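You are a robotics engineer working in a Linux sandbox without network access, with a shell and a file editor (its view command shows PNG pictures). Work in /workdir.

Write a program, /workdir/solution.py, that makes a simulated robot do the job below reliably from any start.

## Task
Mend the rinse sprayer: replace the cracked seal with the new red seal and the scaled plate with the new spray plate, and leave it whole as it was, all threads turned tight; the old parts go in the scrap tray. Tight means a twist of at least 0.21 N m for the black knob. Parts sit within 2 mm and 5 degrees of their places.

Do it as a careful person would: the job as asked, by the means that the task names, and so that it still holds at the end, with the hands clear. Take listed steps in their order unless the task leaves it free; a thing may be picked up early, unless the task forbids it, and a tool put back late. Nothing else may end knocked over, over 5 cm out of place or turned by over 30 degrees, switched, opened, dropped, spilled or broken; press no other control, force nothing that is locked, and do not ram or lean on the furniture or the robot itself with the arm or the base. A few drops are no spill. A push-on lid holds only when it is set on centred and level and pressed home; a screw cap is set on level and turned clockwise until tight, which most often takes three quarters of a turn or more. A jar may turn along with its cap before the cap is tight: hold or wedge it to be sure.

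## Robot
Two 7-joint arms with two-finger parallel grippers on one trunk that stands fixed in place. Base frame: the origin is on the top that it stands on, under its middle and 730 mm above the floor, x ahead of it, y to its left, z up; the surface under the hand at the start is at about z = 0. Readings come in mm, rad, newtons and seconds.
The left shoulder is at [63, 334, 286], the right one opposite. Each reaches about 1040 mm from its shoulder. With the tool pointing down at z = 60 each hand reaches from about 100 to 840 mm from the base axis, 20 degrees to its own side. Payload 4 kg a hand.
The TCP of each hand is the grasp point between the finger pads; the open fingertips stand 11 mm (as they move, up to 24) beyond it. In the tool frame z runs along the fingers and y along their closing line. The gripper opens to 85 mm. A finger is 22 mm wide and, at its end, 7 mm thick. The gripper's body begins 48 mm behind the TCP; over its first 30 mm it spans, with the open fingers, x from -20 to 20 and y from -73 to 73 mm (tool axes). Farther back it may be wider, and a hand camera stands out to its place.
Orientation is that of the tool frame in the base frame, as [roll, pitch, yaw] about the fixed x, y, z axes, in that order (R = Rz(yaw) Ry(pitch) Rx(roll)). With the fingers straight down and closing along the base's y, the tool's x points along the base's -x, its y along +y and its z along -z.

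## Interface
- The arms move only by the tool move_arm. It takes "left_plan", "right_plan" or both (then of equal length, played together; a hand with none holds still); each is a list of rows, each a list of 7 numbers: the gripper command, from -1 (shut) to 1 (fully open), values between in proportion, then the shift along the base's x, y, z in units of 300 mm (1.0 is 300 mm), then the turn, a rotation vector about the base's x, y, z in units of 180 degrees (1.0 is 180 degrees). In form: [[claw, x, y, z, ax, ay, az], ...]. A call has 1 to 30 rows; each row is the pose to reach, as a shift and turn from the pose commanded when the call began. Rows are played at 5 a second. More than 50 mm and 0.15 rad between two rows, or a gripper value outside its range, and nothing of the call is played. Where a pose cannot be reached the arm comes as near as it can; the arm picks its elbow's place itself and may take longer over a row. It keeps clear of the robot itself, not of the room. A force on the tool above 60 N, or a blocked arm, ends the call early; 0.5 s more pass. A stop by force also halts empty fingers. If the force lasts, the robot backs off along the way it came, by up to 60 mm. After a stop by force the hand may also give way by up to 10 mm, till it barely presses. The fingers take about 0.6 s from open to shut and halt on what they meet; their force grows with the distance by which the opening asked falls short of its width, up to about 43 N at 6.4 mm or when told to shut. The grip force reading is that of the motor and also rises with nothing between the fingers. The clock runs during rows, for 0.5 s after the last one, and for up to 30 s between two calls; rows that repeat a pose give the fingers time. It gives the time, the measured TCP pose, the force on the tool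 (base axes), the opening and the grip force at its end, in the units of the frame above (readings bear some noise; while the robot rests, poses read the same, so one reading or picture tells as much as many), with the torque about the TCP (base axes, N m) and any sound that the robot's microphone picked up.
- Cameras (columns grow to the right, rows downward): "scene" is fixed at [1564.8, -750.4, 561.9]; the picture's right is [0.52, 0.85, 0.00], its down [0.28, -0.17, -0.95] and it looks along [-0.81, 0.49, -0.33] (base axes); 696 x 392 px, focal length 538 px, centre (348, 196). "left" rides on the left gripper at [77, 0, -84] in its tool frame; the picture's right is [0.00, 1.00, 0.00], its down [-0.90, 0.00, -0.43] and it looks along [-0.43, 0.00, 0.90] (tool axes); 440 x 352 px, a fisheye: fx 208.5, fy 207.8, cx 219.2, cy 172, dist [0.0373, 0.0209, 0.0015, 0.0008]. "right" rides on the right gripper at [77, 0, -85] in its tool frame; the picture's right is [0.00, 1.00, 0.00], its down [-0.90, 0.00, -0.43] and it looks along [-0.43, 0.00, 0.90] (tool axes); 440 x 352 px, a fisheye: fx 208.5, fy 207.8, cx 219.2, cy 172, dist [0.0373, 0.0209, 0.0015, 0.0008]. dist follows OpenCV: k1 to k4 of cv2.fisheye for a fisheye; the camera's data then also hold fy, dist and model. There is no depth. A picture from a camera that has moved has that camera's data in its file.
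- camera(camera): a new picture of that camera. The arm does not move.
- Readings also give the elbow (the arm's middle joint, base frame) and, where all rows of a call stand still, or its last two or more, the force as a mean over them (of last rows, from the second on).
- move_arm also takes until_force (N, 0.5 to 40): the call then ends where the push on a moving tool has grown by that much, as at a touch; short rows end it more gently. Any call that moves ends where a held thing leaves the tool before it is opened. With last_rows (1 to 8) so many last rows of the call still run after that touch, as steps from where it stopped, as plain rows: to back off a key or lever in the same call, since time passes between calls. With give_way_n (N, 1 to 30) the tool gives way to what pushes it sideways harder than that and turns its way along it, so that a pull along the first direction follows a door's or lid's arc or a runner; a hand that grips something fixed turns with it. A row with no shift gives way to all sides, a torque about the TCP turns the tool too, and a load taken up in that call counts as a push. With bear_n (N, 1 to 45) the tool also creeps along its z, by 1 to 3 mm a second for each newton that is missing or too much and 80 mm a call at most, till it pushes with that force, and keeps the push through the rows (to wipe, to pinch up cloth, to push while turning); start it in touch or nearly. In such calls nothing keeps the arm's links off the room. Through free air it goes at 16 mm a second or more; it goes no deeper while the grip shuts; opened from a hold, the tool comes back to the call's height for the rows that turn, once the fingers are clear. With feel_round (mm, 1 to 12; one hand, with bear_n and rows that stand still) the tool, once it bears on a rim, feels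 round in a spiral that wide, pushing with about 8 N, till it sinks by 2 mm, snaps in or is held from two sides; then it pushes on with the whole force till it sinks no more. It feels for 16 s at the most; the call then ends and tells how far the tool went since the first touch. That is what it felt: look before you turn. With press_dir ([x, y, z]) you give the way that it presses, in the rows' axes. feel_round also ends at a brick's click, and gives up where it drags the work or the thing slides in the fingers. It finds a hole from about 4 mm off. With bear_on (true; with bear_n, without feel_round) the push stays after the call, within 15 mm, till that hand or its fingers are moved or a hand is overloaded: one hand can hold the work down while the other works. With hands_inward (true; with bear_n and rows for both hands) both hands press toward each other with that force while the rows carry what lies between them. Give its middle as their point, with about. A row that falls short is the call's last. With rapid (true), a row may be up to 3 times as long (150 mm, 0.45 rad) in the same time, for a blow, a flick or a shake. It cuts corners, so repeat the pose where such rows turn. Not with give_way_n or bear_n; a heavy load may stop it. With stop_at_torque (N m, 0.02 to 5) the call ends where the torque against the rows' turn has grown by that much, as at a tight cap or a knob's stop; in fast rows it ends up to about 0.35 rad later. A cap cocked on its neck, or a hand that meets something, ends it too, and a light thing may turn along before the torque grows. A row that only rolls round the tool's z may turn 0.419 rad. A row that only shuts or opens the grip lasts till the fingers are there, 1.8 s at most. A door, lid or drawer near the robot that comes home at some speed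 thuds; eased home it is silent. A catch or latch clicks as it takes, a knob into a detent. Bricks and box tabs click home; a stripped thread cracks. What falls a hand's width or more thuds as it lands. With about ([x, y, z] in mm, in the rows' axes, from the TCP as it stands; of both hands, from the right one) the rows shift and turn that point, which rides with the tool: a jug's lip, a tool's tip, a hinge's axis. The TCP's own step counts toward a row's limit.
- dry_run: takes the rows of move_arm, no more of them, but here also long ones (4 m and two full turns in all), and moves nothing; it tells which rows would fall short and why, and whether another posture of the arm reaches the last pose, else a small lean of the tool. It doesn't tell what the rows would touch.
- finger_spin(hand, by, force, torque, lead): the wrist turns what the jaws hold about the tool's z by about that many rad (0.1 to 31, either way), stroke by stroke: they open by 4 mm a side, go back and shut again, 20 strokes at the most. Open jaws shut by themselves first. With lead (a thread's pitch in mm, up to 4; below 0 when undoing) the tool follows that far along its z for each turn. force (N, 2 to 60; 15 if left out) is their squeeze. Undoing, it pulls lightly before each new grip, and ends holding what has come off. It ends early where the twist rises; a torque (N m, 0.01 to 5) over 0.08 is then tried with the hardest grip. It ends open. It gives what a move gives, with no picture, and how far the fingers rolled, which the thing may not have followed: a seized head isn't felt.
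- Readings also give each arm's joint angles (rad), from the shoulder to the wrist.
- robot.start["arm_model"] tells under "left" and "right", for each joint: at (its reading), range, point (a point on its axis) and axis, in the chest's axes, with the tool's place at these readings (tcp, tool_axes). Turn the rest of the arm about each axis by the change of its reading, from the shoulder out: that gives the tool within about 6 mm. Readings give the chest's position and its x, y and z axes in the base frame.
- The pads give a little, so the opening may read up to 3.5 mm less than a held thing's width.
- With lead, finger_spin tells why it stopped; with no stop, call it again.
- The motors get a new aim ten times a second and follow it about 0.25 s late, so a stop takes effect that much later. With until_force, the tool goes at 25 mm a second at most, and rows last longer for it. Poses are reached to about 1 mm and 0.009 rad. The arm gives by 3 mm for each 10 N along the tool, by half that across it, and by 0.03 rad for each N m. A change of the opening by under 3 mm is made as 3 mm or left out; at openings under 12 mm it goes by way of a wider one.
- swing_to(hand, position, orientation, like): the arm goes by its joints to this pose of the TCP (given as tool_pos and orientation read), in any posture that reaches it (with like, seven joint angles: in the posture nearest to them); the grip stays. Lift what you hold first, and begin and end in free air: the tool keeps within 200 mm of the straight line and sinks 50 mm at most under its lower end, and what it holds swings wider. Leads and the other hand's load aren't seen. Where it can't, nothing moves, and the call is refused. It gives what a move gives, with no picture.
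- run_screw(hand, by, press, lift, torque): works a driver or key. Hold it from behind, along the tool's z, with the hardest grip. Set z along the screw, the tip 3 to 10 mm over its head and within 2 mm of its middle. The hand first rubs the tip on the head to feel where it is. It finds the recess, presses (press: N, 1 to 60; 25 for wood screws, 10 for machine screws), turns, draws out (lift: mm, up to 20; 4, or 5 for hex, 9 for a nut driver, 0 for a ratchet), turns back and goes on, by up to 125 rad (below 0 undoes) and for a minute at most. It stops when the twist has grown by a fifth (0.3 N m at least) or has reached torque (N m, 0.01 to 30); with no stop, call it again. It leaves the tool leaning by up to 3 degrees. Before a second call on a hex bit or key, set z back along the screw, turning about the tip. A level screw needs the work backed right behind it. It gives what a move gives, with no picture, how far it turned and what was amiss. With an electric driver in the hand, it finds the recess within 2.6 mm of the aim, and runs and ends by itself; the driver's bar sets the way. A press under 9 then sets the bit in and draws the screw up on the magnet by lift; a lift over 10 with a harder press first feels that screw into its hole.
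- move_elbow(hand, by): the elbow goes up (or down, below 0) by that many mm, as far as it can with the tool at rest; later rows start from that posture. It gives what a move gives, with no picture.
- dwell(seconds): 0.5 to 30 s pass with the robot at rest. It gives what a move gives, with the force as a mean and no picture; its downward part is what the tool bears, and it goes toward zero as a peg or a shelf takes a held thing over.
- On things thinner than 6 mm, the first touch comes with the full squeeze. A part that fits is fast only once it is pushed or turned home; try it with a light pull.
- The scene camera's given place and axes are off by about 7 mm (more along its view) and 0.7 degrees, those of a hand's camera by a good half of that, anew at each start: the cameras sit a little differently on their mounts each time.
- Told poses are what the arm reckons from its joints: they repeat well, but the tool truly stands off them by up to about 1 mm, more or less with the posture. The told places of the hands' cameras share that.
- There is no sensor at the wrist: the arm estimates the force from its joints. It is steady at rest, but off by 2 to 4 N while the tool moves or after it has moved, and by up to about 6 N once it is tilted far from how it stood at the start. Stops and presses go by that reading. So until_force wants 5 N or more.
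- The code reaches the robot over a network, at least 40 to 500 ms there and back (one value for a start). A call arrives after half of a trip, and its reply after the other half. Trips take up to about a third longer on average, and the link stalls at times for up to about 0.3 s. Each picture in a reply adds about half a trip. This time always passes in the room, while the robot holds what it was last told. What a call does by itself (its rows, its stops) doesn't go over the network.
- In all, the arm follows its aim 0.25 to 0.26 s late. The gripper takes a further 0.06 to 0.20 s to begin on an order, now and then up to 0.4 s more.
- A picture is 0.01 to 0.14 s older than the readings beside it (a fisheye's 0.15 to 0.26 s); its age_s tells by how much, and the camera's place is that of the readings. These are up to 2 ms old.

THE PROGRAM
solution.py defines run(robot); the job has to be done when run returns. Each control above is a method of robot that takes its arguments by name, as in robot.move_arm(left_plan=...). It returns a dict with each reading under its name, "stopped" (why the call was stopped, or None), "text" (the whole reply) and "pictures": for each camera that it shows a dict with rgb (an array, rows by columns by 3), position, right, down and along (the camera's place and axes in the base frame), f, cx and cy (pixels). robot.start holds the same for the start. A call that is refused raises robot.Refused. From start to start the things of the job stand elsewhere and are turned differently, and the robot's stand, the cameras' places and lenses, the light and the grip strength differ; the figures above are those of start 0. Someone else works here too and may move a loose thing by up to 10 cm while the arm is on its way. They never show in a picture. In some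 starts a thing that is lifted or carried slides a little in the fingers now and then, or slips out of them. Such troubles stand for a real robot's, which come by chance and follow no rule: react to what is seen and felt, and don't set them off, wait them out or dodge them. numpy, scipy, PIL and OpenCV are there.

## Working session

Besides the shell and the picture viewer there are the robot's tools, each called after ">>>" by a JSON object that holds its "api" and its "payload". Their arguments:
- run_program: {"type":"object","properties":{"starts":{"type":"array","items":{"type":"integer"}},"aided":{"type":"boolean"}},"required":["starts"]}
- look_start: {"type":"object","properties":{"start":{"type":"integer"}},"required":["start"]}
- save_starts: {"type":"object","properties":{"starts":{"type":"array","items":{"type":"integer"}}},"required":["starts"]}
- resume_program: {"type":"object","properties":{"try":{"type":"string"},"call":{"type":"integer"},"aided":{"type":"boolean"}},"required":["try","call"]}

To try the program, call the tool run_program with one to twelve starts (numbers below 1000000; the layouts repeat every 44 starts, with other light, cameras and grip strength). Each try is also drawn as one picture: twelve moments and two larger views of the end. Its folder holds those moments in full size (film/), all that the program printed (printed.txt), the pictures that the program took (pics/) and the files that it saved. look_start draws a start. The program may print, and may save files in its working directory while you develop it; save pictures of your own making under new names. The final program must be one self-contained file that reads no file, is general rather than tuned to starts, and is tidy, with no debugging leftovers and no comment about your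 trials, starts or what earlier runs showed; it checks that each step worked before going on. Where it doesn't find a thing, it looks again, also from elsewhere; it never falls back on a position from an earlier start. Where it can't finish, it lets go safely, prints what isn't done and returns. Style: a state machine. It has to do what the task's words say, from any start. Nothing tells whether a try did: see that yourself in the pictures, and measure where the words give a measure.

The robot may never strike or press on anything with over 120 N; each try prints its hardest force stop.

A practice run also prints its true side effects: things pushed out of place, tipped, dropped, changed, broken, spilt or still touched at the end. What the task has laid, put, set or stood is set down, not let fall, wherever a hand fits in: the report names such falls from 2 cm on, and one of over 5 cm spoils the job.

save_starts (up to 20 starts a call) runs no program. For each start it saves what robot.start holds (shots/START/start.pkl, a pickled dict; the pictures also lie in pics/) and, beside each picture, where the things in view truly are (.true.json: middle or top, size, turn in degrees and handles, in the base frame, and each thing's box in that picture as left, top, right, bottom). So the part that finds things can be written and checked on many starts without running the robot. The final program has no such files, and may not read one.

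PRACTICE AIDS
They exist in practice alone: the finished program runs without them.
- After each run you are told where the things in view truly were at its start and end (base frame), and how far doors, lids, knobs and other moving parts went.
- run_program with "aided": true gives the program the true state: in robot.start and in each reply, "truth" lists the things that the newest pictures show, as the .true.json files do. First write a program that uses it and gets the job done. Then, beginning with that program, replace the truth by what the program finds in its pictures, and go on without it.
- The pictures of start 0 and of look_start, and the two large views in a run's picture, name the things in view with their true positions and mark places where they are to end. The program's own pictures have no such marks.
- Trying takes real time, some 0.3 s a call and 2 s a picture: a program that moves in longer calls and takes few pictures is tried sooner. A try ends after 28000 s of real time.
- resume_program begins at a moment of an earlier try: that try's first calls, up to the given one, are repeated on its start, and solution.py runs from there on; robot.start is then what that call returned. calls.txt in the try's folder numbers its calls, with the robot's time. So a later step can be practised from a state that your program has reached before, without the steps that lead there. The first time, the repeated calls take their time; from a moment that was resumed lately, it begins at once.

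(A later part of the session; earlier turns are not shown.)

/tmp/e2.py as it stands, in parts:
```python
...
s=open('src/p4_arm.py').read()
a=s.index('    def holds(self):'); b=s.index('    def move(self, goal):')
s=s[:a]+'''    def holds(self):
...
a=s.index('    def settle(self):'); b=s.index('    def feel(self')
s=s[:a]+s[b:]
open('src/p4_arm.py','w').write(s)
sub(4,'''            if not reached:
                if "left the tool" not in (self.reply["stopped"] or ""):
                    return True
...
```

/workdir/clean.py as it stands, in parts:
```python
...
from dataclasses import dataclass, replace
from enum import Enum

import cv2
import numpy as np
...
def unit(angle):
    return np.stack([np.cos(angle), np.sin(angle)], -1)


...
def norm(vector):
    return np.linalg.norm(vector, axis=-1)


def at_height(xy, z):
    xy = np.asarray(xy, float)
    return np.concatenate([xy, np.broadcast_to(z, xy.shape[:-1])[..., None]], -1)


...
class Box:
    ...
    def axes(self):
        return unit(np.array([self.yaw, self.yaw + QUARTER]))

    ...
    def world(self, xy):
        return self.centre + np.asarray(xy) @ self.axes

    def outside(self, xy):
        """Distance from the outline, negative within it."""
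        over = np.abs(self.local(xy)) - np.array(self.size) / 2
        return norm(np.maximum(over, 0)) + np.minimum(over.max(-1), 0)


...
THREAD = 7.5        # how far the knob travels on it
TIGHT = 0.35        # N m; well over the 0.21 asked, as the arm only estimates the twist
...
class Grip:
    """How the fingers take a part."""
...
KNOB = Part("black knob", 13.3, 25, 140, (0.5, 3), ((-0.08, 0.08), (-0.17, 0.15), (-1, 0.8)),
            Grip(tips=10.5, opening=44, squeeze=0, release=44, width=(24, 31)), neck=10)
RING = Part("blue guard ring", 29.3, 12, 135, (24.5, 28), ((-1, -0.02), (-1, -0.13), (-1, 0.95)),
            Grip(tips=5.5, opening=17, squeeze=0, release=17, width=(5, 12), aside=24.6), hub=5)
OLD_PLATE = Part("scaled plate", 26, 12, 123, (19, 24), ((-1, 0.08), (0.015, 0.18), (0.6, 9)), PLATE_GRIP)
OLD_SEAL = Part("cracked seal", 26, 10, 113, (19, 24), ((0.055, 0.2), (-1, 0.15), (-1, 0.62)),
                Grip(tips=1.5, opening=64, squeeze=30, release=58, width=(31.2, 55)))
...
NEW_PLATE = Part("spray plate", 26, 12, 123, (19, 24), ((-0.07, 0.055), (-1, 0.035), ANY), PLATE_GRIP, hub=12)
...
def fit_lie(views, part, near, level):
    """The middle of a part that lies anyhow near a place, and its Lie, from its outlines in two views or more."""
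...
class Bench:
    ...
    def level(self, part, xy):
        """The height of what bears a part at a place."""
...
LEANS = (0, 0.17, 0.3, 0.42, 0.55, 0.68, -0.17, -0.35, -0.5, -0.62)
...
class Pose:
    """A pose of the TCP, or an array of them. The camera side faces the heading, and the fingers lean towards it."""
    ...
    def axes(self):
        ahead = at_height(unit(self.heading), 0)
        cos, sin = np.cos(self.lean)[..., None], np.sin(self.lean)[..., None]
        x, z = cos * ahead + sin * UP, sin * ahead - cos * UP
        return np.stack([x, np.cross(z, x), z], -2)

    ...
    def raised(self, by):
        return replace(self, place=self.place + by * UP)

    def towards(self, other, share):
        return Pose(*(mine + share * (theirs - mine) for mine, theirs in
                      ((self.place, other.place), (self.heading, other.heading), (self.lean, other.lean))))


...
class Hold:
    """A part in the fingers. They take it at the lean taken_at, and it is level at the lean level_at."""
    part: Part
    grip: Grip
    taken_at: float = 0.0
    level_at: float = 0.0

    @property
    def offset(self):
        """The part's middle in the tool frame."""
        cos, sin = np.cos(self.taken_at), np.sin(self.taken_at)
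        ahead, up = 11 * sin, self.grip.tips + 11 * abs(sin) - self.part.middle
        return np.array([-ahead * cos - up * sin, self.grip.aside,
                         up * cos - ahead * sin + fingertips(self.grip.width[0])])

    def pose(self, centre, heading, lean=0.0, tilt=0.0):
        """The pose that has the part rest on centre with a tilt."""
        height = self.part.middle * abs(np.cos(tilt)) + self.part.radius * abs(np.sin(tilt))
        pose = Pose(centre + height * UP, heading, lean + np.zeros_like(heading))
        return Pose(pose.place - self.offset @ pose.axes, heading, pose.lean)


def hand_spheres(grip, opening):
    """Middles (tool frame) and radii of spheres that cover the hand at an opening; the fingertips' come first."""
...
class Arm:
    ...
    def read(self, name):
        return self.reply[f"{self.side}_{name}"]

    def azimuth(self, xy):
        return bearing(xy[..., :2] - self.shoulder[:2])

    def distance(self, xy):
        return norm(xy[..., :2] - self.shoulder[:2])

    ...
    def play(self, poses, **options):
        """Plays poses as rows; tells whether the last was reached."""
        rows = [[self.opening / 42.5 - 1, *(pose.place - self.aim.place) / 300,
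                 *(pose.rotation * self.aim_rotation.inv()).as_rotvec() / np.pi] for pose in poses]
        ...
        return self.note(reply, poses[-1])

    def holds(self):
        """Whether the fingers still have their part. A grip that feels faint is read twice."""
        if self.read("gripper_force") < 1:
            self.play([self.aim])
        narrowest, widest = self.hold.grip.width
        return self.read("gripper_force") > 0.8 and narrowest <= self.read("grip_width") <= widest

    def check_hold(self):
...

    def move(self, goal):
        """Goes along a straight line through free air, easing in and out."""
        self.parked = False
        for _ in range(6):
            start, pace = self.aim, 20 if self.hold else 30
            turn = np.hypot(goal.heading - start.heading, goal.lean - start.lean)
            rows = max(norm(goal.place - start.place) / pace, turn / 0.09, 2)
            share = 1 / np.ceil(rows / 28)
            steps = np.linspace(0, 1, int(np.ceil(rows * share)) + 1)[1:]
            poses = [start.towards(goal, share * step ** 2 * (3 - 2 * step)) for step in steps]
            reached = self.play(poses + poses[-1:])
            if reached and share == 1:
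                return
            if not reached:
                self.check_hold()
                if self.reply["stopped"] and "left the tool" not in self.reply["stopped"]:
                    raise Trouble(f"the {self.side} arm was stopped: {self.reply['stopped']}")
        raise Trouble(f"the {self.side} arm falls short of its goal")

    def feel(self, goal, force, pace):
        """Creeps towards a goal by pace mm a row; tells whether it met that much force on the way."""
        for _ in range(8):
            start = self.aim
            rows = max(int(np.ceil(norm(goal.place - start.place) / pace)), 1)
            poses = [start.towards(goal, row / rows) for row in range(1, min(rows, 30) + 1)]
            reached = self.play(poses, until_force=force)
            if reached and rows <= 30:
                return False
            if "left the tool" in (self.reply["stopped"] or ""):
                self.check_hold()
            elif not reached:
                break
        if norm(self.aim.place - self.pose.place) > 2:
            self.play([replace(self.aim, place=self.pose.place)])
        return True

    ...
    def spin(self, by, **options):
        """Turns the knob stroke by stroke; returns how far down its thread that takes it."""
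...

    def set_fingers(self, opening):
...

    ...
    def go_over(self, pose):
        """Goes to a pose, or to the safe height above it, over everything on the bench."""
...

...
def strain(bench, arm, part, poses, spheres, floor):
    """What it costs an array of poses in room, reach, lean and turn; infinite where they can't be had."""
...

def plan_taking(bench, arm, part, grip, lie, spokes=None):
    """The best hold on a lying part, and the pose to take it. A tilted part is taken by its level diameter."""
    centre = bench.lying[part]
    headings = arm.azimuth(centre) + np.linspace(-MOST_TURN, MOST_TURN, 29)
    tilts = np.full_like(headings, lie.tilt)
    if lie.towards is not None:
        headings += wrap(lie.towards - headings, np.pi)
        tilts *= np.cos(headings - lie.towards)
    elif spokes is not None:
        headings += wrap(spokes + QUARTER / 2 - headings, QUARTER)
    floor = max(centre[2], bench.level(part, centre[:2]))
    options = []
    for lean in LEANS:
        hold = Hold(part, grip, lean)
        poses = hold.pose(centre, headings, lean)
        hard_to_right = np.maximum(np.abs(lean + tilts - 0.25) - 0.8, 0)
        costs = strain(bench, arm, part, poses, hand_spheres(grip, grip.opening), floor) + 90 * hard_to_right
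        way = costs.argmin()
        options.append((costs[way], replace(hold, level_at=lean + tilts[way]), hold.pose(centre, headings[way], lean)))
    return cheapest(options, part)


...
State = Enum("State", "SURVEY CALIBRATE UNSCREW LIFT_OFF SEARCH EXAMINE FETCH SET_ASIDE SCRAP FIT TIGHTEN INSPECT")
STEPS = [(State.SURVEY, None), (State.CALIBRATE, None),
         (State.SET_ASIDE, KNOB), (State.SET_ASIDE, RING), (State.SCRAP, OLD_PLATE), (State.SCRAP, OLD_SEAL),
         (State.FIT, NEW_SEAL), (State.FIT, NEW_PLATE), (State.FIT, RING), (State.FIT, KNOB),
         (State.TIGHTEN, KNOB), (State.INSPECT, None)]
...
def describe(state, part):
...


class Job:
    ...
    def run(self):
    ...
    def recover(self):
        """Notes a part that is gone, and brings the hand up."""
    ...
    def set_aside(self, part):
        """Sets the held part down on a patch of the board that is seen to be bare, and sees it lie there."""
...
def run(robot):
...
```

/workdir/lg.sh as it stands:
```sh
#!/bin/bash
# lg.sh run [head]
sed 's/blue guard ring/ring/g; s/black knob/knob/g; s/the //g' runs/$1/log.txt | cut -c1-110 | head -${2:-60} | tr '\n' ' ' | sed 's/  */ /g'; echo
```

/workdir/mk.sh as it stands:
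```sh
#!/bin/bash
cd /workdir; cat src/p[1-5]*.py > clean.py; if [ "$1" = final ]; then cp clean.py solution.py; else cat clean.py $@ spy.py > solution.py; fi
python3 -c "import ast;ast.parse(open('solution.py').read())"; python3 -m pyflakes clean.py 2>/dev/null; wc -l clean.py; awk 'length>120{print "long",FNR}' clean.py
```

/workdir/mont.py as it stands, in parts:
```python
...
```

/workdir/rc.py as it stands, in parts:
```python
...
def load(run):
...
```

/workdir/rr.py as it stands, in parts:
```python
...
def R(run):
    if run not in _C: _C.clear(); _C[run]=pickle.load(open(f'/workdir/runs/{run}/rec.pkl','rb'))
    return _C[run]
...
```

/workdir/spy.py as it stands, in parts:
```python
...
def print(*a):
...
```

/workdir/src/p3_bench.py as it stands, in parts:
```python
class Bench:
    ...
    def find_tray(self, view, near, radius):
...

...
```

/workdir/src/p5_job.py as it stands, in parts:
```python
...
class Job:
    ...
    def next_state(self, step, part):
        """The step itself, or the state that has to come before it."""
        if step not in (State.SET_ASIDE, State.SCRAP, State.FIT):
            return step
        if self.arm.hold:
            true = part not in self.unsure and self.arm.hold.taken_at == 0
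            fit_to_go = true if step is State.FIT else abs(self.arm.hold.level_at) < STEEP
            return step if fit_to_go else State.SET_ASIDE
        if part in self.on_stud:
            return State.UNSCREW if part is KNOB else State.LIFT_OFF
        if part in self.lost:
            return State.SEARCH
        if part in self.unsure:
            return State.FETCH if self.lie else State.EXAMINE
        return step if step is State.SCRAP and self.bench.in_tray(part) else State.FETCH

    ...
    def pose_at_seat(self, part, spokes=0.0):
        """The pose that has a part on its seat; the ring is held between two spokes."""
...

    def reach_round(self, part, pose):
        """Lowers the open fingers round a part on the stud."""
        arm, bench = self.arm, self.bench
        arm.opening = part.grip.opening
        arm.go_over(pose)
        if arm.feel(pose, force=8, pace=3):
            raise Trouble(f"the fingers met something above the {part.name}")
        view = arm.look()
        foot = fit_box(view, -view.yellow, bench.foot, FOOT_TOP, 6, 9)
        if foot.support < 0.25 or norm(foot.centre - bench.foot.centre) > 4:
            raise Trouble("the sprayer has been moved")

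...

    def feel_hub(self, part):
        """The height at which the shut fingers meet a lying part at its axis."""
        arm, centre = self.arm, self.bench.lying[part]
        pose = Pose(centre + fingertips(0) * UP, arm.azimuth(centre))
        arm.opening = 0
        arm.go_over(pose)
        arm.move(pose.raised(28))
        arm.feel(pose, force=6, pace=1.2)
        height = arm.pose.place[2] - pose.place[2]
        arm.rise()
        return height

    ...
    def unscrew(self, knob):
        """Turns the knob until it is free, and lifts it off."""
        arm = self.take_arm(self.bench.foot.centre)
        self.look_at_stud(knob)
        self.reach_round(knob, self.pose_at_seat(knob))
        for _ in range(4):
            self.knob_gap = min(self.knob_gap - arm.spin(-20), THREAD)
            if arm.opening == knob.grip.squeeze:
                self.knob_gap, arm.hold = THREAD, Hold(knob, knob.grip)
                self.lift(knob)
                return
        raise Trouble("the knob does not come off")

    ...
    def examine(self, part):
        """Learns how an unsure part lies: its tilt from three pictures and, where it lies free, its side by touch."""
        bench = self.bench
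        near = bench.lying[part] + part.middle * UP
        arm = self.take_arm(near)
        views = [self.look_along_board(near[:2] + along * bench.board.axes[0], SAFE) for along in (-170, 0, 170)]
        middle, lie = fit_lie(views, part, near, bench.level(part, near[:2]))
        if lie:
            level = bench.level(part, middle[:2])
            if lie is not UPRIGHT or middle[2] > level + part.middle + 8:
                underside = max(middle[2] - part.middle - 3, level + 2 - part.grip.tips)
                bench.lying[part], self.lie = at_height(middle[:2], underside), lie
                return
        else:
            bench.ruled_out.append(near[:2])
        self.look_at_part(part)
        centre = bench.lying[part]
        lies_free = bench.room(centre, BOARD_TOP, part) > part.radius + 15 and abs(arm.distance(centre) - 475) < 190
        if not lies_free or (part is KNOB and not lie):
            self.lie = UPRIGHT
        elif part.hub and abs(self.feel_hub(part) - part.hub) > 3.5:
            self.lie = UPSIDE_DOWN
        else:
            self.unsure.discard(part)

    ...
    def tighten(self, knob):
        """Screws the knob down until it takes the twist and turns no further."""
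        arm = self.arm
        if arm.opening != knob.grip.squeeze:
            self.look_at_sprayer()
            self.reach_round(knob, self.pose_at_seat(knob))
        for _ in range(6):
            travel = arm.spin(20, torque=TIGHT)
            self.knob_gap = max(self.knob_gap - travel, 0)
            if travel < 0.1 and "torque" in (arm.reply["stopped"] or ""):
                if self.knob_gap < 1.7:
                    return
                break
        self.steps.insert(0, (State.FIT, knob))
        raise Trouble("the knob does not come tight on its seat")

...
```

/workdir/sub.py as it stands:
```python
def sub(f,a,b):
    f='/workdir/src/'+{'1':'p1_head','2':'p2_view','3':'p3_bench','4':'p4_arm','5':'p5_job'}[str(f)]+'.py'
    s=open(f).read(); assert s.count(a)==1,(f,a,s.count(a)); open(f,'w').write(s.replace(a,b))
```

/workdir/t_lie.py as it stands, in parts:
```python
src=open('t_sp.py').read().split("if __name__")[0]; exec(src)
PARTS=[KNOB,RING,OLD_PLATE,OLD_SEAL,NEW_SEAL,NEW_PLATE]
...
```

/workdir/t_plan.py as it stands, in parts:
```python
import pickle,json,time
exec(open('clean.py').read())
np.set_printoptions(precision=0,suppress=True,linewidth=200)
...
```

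View /workdir/v/a.png

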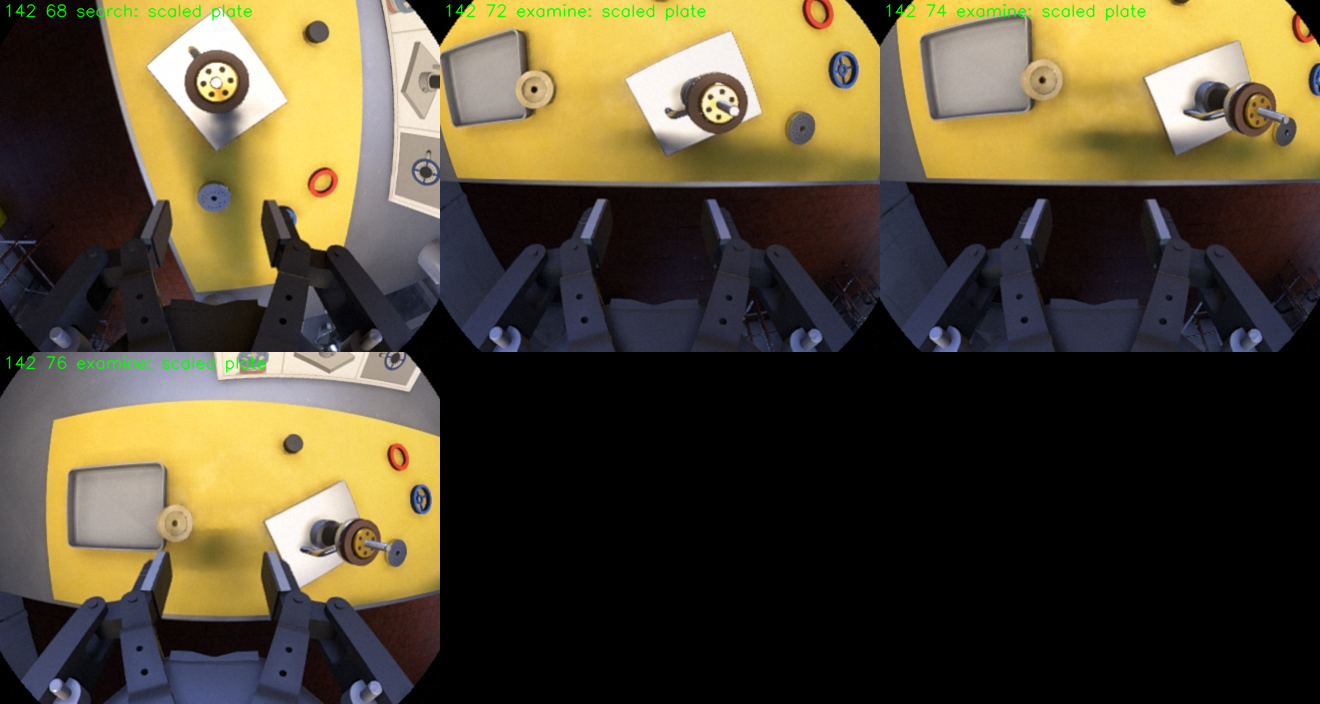

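```bash
cd /workdir; cp clean.py old/clean015.py; cat > replay.py <<'E'
import pickle,numpy as np
class Done(BaseException): pass
class Fake:
    class Refused(Exception): pass
    def __init__(s,run,upto):
        s.rec=pickle.load(open(f'/workdir/runs/{run}/rec.pkl','rb')); s.start=s.rec[0]['rep']; s.i=0; s.upto=upto
    def __getattr__(s,n):
        def f(**kw):
            s.i+=1
            if s.i>s.upto or s.i>=len(s.rec): raise Done()
            r=s.rec[s.i]; assert r['name']==n,(s.i,r['name'],n); return r['rep']
        return f
def replay(run,upto,code='clean.py',patch=None):
    G={'__name__':'x'}; import sys,types; m=types.ModuleType('x'); sys.modules['x']=m; G=m.__dict__
    exec(open(code).read(),G); G['print']=lambda *a:None
    if patch: patch(G)
    j=G['Job'](Fake(run,upto))
    try: j.run()
    except Done: pass
    return j,G
E
python3 - <<'E'
from replay import *
np.set_printoptions(precision=2,suppress=True,linewidth=200)
def patch(G):
    f=G['fit_lie']
    def g(*a): r=f(*a); print('fit_lie',a[2],a[3],r); return r
    G['fit_lie']=g
    p=G['plan_taking']
    def q(*a): G['ARGS']=a; return p(*a)
    G['plan_taking']=q
j,G=replay('015_start142',76,'old/clean015.py',patch)
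globals().update({k:v for k,v in G.items() if k!='print'})
b,arm,part,grip,lie,_=ARGS
print(b.tray,b.lying[part],lie)
centre=b.lying[part]; floor=max(centre[2],b.level(part,centre[:2]))
for h in (lie.towards,lie.towards-np.pi,lie.towards+np.pi):
  if abs(h-arm.azimuth(centre))<2.3:
    for lean in LEANS:
        pose=Hold(part,grip,lean).pose(centre,np.array(h),lean); m,r=hand_spheres(grip,grip.opening); P=pose.place+m@pose.axes
        room=b.room(P,floor,part)-r
        print(h,lean,pose.place,'span',norm(pose.wrist-arm.shoulder).round(),'room',room.min().round(1),room.argmin(),(P[:,2]-r-floor)[8:].min().round(1))
E
```

```text
fit_lie [790.72 224.59  14.  ] 8 (array([792.15, 224.89,  24.28]), Lie(tilt=np.float64(0.4269963117485048), towards=np.float64(-3.0166341242298076)))
Box(centre=array([885.02, 201.58]), yaw=np.float64(0.00031825854621300264), size=(170, 130)) [792.15 224.89  15.28] Lie(tilt=np.float64(0.4269963117485048), towards=np.float64(-3.0166341242298076))
0.12495852935998553 0 [792.15 224.89  38.51] span 742.0 room -4.5 1 25.2
0.12495852935998553 0.17 [790.43 224.68  40.06] span 690.0 room -3.4 1 26.6
0.12495852935998553 0.3 [789.15 224.51  40.81] span 651.0 room -2.8 1 26.9
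0.12495852935998553 0.42 [788.01 224.37  41.15] span 616.0 room -2.3 1 26.6
0.12495852935998553 0.55 [786.85 224.22  41.13] span 580.0 room -1.9 1 25.6
0.12495852935998553 0.68 [785.77 224.09  40.7 ] span 548.0 room -1.7 1 24.1
0.12495852935998553 -0.17 [793.87 225.11  40.06] span 794.0 room -5.8 1 26.6
0.12495852935998553 -0.35 [795.63 225.33  40.99] span 847.0 room -4.7 1 26.8
0.12495852935998553 -0.5 [797.01 225.5   41.18] span 889.0 room -3.4 5 26.1
0.12495852935998553 -0.62 [798.05 225.63  40.95] span 920.0 room -3.4 5 21.3
```

```bash
cd /workdir; python3 - <<'E'
from sub import sub
sub(1,"Grip(tips=10.5, opening=44","Grip(tips=12, opening=44")
sub(1,"Grip(tips=5.5, opening=17, squeeze=0, release=17, width=(5, 12), aside=24.6)","Grip(tips=5.5, opening=17, squeeze=0, release=13.5, width=(5, 11.5), aside=25.1)")
sub(4,'''    def holds(self):''','''    def trim(self):
        """In free air the tool stands where it is commanded to, so the aim is drawn towards the reading."""
        turn = Rotation.from_euler("xyz", self.read("orientation")) * self.aim_rotation.inv()
        self.aim_rotation = Rotation.from_rotvec(0.6 * turn.as_rotvec()) * self.aim_rotation
        self.aim = replace(self.aim, place=self.aim.towards(self.pose, 0.6).place)

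    def holds(self):''')
sub(4,'''            reached = self.play(poses + poses[-1:])
''','''            reached = self.play(poses + poses[-1:])
            self.trim()
''')
sub(4,'''    level_at: float = 0.0

    @property
    def offset''','''    level_at: float = 0.0
    shift: float = 0.0  # of the fingers from its middle, along the heading

    @property
    def true(self):
        return self.taken_at == self.shift == 0

    @property
    def offset''')
sub(4,"ahead, up = 11 * sin, self.grip.tips","ahead, up = 11 * sin + self.shift, self.grip.tips")
sub(4,'''    for lean in LEANS:
        hold = Hold(part, grip, lean)
        poses = hold.pose(centre, headings, lean)
        hard_to_right = np.maximum(np.abs(lean + tilts - 0.25) - 0.8, 0)
        costs = strain(bench, arm, part, poses, hand_spheres(grip, grip.opening), floor) + 90 * hard_to_right
''','''    for lean, shift in product(LEANS, (0,) if grip.aside else (0, -7, 7)):
        hold = Hold(part, grip, lean, shift=shift)
        poses = hold.pose(centre, headings, lean)
        hard_to_right = np.maximum(np.abs(lean + tilts - 0.25) - 0.8, 0)
        costs = strain(bench, arm, part, poses, hand_spheres(grip, grip.opening), floor)
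        costs += 90 * hard_to_right + 4 * abs(shift)
''')
sub(1,"from enum import Enum\n","from enum import Enum\nfrom itertools import product\n")
sub(5,'''            true = part not in self.unsure and self.arm.hold.taken_at == 0
''','''            true = part not in self.unsure and self.arm.hold.true
''')
sub(5,'''        """Lowers the open fingers round a part on the stud."""
        arm, bench = self.arm, self.bench
        arm.opening = part.grip.opening
''','''        """Lowers the open fingers round a part on the stud; between ring and stud they have little room."""
        arm, bench = self.arm, self.bench
        arm.opening = part.grip.release if part is RING else part.grip.opening
        pose = replace(pose, place=pose.place - 0.6 * (part is RING) * pose.axes[1])
''')
sub(5,'''    def feel_hub(self''','''    def turn_knob(self, way, **options):
        """Turns the knob by a few strokes, from the height that has the fingers on its head and off the ring."""
        arm = self.arm
        if arm.opening != KNOB.grip.squeeze:
            arm.move(arm.aim.raised(self.pose_at_seat(KNOB).place[2] - arm.aim.place[2]))
        travel = arm.spin(9 * way, **options)
        self.knob_gap = float(np.clip(self.knob_gap - travel, 0, THREAD))
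        return travel

    def feel_hub(self''')
sub(5,'''        for _ in range(4):
            self.knob_gap = min(self.knob_gap - arm.spin(-20), THREAD)
''','''        for _ in range(8):
            self.turn_knob(-1)
''')
sub(5,'''        for _ in range(6):
            travel = arm.spin(20, torque=TIGHT)
            self.knob_gap = max(self.knob_gap - travel, 0)
''','''        for _ in range(10):
            travel = self.turn_knob(1, torque=TIGHT)
''')
sub(5,'''        middle, lie = fit_lie(''','''        if bench.tray.outside(near[:2]) < 100:
            bench.find_tray(views[1], bench.tray.centre, 130)
        middle, lie = fit_lie(''')
E
./mk.sh; ./lg.sh 015_start138; python3 rr.py 015_start138 26 56 "knob" | cut -c1-170
```

```text
1333 clean.py
[0 0s] survey [6 24s] calibrate [18 46s] unscrew: knob [27 260s] set aside: knob [33 276s] knob is not in fingers [36 280s] search: knob [40 284s] examine: knob [46 292s] fetch: knob [52 307s] set aside: knob [53 309s] knob is not in fingers [54 310s] search: knob [58 315s] examine: knob [66 328s] fetch: knob [75 341s] set aside: knob [86 358s] lift off: ring [93 372s] set aside: ring [104 392s] lift off: scaled plate [111 405s] scaled plate is not in fingers [113 407s] search: scaled plate [115 408s] lift off: scaled plate [122 424s] scrap: scaled plate [136 447s] lift off: cracked seal [143 464s] scrap: cracked seal [154 485s] fetch: red seal [163 502s] fit: red seal [174 524s] fetch: spray plate [183 538s] fit: spray plate [194 558s] fetch: ring [203 573s] fit: ring [212 589s] fetch: knob [221 603s] fit: knob [226 612s] tighten: knob [230 815s] inspect [241 832s] The sprayer is mended. 
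26 finger l n0 by=-20 t257 p[609,209.9,188.2] F[0.1,-0.1,-1.2] w27.2 g35.4 it has come off its thread and is still held rolled -9.425/4 |knob[608,210,165] y146.0 t0
27 move_a l n7 until=14 t260 p[608.9,210.6,205.5] F[1,-0.8,-0.6] w27.2 g35.8  |knob[608,211,182] y146.0 t1
28 move_a l n21 t264 p[505.5,197.5,211.8] F[1.6,-0.5,1.1] w27.2 g36.0  |knob[506,198,188] y46.0 t0
29 move_a l n21 t269 p[402,184.8,218.8] F[2.2,-0.6,0.4] w27.2 g35.8  |knob[403,184,195] y-54.0 t1
30 camera |knob[403,184,195] y-54.0 t1
31 move_a l n5 t271 p[472.7,154.6,205.1] F[1,-0.2,1] w27.2 g35.5  |knob[474,154,181] y-54.0 t1
32 move_a l n8 t274 p[472.7,154.9,77.5] F[1.4,-1.1,2.6] w27.2 g36.1  |knob[474,155,54] y-54.0 t1
33 move_a l n7 until=6 t276 p[474.5,153.1,63.8] F[-0.1,-0.7,3.1] w0.0 g26.0 row 7 (left hand): the held thing left the tool; the command |knob[469,155,22] y-19.0 t47
34 move_a l n2 t278 p[474.4,153.2,62.7] F[0,-0.6,1.5] w44.1 g0.0  |knob[465,146,22] y-19.0 t90
35 move_a l n3 t279 p[474.1,153.3,98] F[1.7,-0.2,-0.1] w44.1 g0.1  |knob[465,146,22] y-19.0 t90
36 move_a l n5 t280 p[473.9,153.4,204] F[0.7,-0.3,-0.7] w44.1 g0.0  |knob[465,146,22] y-19.0 t90
37 move_a l n5 t282 p[532.8,227.1,204.6] F[1.9,-0.4,0.7] w44.1 g0.1  |knob[465,146,22] y-19.0 t90
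38 camera |knob[465,146,22] y-19.0 t90
39 move_a l n6 t284 p[403,183.5,249.3] F[0.7,0.3,0.1] w44.1 g0.0  |knob[465,146,22] y-19.0 t90
40 camera |knob[465,146,22] y-19.0 t90
41 move_a l n14 t288 p[294.8,222.3,204.2] F[1.7,-0.1,1] w44.1 g0.0  |knob[465,146,22] y-19.0 t90
42 camera |knob[465,146,22] y-19.0 t90
43 move_a l n7 t290 p[464.8,222.4,203.9] F[0.8,0.3,0.9] w44.1 g0.0  |knob[465,146,22] y-19.0 t90
44 camera |knob[465,146,22] y-19.0 t90
45 move_a l n7 t292 p[635.3,222.7,203.7] F[1,-1.2,0.5] w44.1 g0.1  |knob[465,146,22] y-19.0 t90
46 camera |knob[465,146,22] y-19.0 t90
47 move_a l n9 t296 p[461.6,134.8,204.5] F[0.6,1,1.6] w44.1 g0.0  |knob[465,146,22] y-19.0 t90
48 move_a l n6 t297 p[460.6,135,72.6] F[-0.2,0.3,1] w44.1 g0.0  |knob[465,146,22] y-19.0 t90
49 move_a l n15 until=7 t301 p[461.2,135.1,37.3] F[-0.3,0.8,2.3] w44.1 g0.0  |knob[465,146,22] y-19.0 t90
50 move_a l n2 t303 p[461.2,135,37.4] F[-0.3,0.7,2.2] w28.9 g36.0  |knob[464,146,22] y-19.0 t87
51 move_a l n3 t304 p[460.9,134.7,73.1] F[0,-0.9,0] w28.9 g36.2  |knob[464,146,57] y-19.0 t87
52 move_a l n9 t307 p[461.1,134.6,217.8] F[0.5,-0.2,0] w28.9 g36.2  |knob[464,146,202] y-19.0 t87
53 move_a l n18 t309 p[424.6,165.2,216.9] F[1.7,-0.8,0.2] w0.0 g29.2 row 10 (left hand): the held thing left the tool; the comman HEARD thud |knob[417,155,21] y4.0 t0
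54 move_a l n2 t310 p[424.6,165.2,217.1] F[1.6,-0.7,0.4] w44.8 g0.1  |knob[417,155,21] y4.0 t0
55 move_a l n10 t313 p[533.7,226.7,205.5] F[0.3,-0.4,0.6] w44.8 g0.0  |knob[417,155,21] y4.0 t0
56 camera |knob[417,155,21] y4.0 t0
```

```bash
cd /workdir; cat > h_drop.py <<'E'

# ---- development harness: lets parts go at awkward places and has the job recover them
MAXT=(60,1450)
_Job=Job
class Job(_Job):
    def __init__(s,robot):
        super().__init__(robot)
        s.rng=np.random.default_rng(int(robot.start['pictures']['scene']['rgb'].sum())%100003)
        tests=[(State.FIT,RING),(State.FIT,KNOB),(State.FIT,NEW_PLATE)]
        s.steps=list(STEPS[:4])
        for k in range(4):
            s.steps+=[tests[i] for i in s.rng.permutation(3)]
            if k==0: s.steps+=[(State.SCRAP,OLD_PLATE)]
            if k==1: s.steps+=[(State.SCRAP,OLD_SEAL)]
        s.dropped=False; s.n=0
    def tr(s,part):
        for r in _SPY[0].rec[::-1]:
            for t in r['rep'].get('truth') or []:
                if t['name']==part.name and 'centre' in t: return f"{[int(c) for c in t['centre']]} tilt {t['tilt']}"
    def next_state(s,step,part):
        s.n+=s.dropped
        if s.n>13 and not s.arm.hold:
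            print(f"  RESULT FAIL {part.name} {s.tr(part)}"); s.dropped=False; s.n=0
            s.steps=[x for x in s.steps if x[1] is not part]
            raise_next[0]=1
        if _SPY[0].rec[-1]['rep'].get('t',0)>MAXT[1]: raise SystemExit('time')
        return super().next_state(step,part)
    def run(s):
        for _ in range(400):
            if not s.steps: break
            step,part=s.steps[0]; raise_next[0]=0
            state=s.next_state(step,part)
            if raise_next[0]: s.lie=None; continue
            print(describe(state,part))
            try:
                getattr(s,state.name.lower())(part)
                if state is step: s.steps.pop(0)
            except (Trouble,s.robot.Refused) as t:
                print(f"  {t}"); s.recover()
    def drop(s,part,kind):
        b,arm,rng=s.bench,s.arm,s.rng
        for _ in range(2000):
            xy=b.board.world(rng.uniform([-380,-115],[380,115]))
            ok={'foot':-25<b.foot.outside(xy)<25 and norm(xy-b.foot.centre)>45,'stud':norm(xy-b.foot.centre)<35,'tray':abs(b.tray.outside(xy))<22,'any':b.tray.outside(xy)>0}[kind]
            if ok and 330<arm.distance(xy)<780: break
        pose=Pose(at_height(xy,205),arm.azimuth(xy)+rng.uniform(-1.2,1.2),rng.uniform(-0.3,0.68))
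        pose=replace(pose,place=pose.place-at_height((arm.hold.offset@pose.axes)[:2],0))
        arm.go_over(pose)
        arm.opening=min(part.grip.opening+12,85); end=replace(arm.aim,place=arm.aim.place+at_height(30*unit(rng.uniform(0,7)),0))
        arm.play([arm.aim.towards(end,k) for k in (.2,.5,.8,1,1)]); arm.set_fingers(part.grip.squeeze); s.dropped=True; s.n=0
        print(f"  DROP {kind} {s.tr(part)}")
        arm.check_hold()
    def fit(s,part):
        if not s.dropped: s.drop(part,s.rng.choice(['foot','any','any','stud' if part is RING else 'foot']))
        print(f"  RESULT ok {part.name} n={s.n} {s.tr(part)}"); s.set_aside(part); s.dropped=False; s.n=0
    def scrap(s,part):
        if not s.dropped and s.arm.hold: s.drop(part,'tray')
        super().scrap(part); print(f"  RESULT ok {part.name} n={s.n} {s.tr(part)}"); s.dropped=False; s.n=0
raise_next=[0]
E
./mk.sh h_drop.py; cp clean.py old/clean016.py
```

```text
1333 clean.py
```

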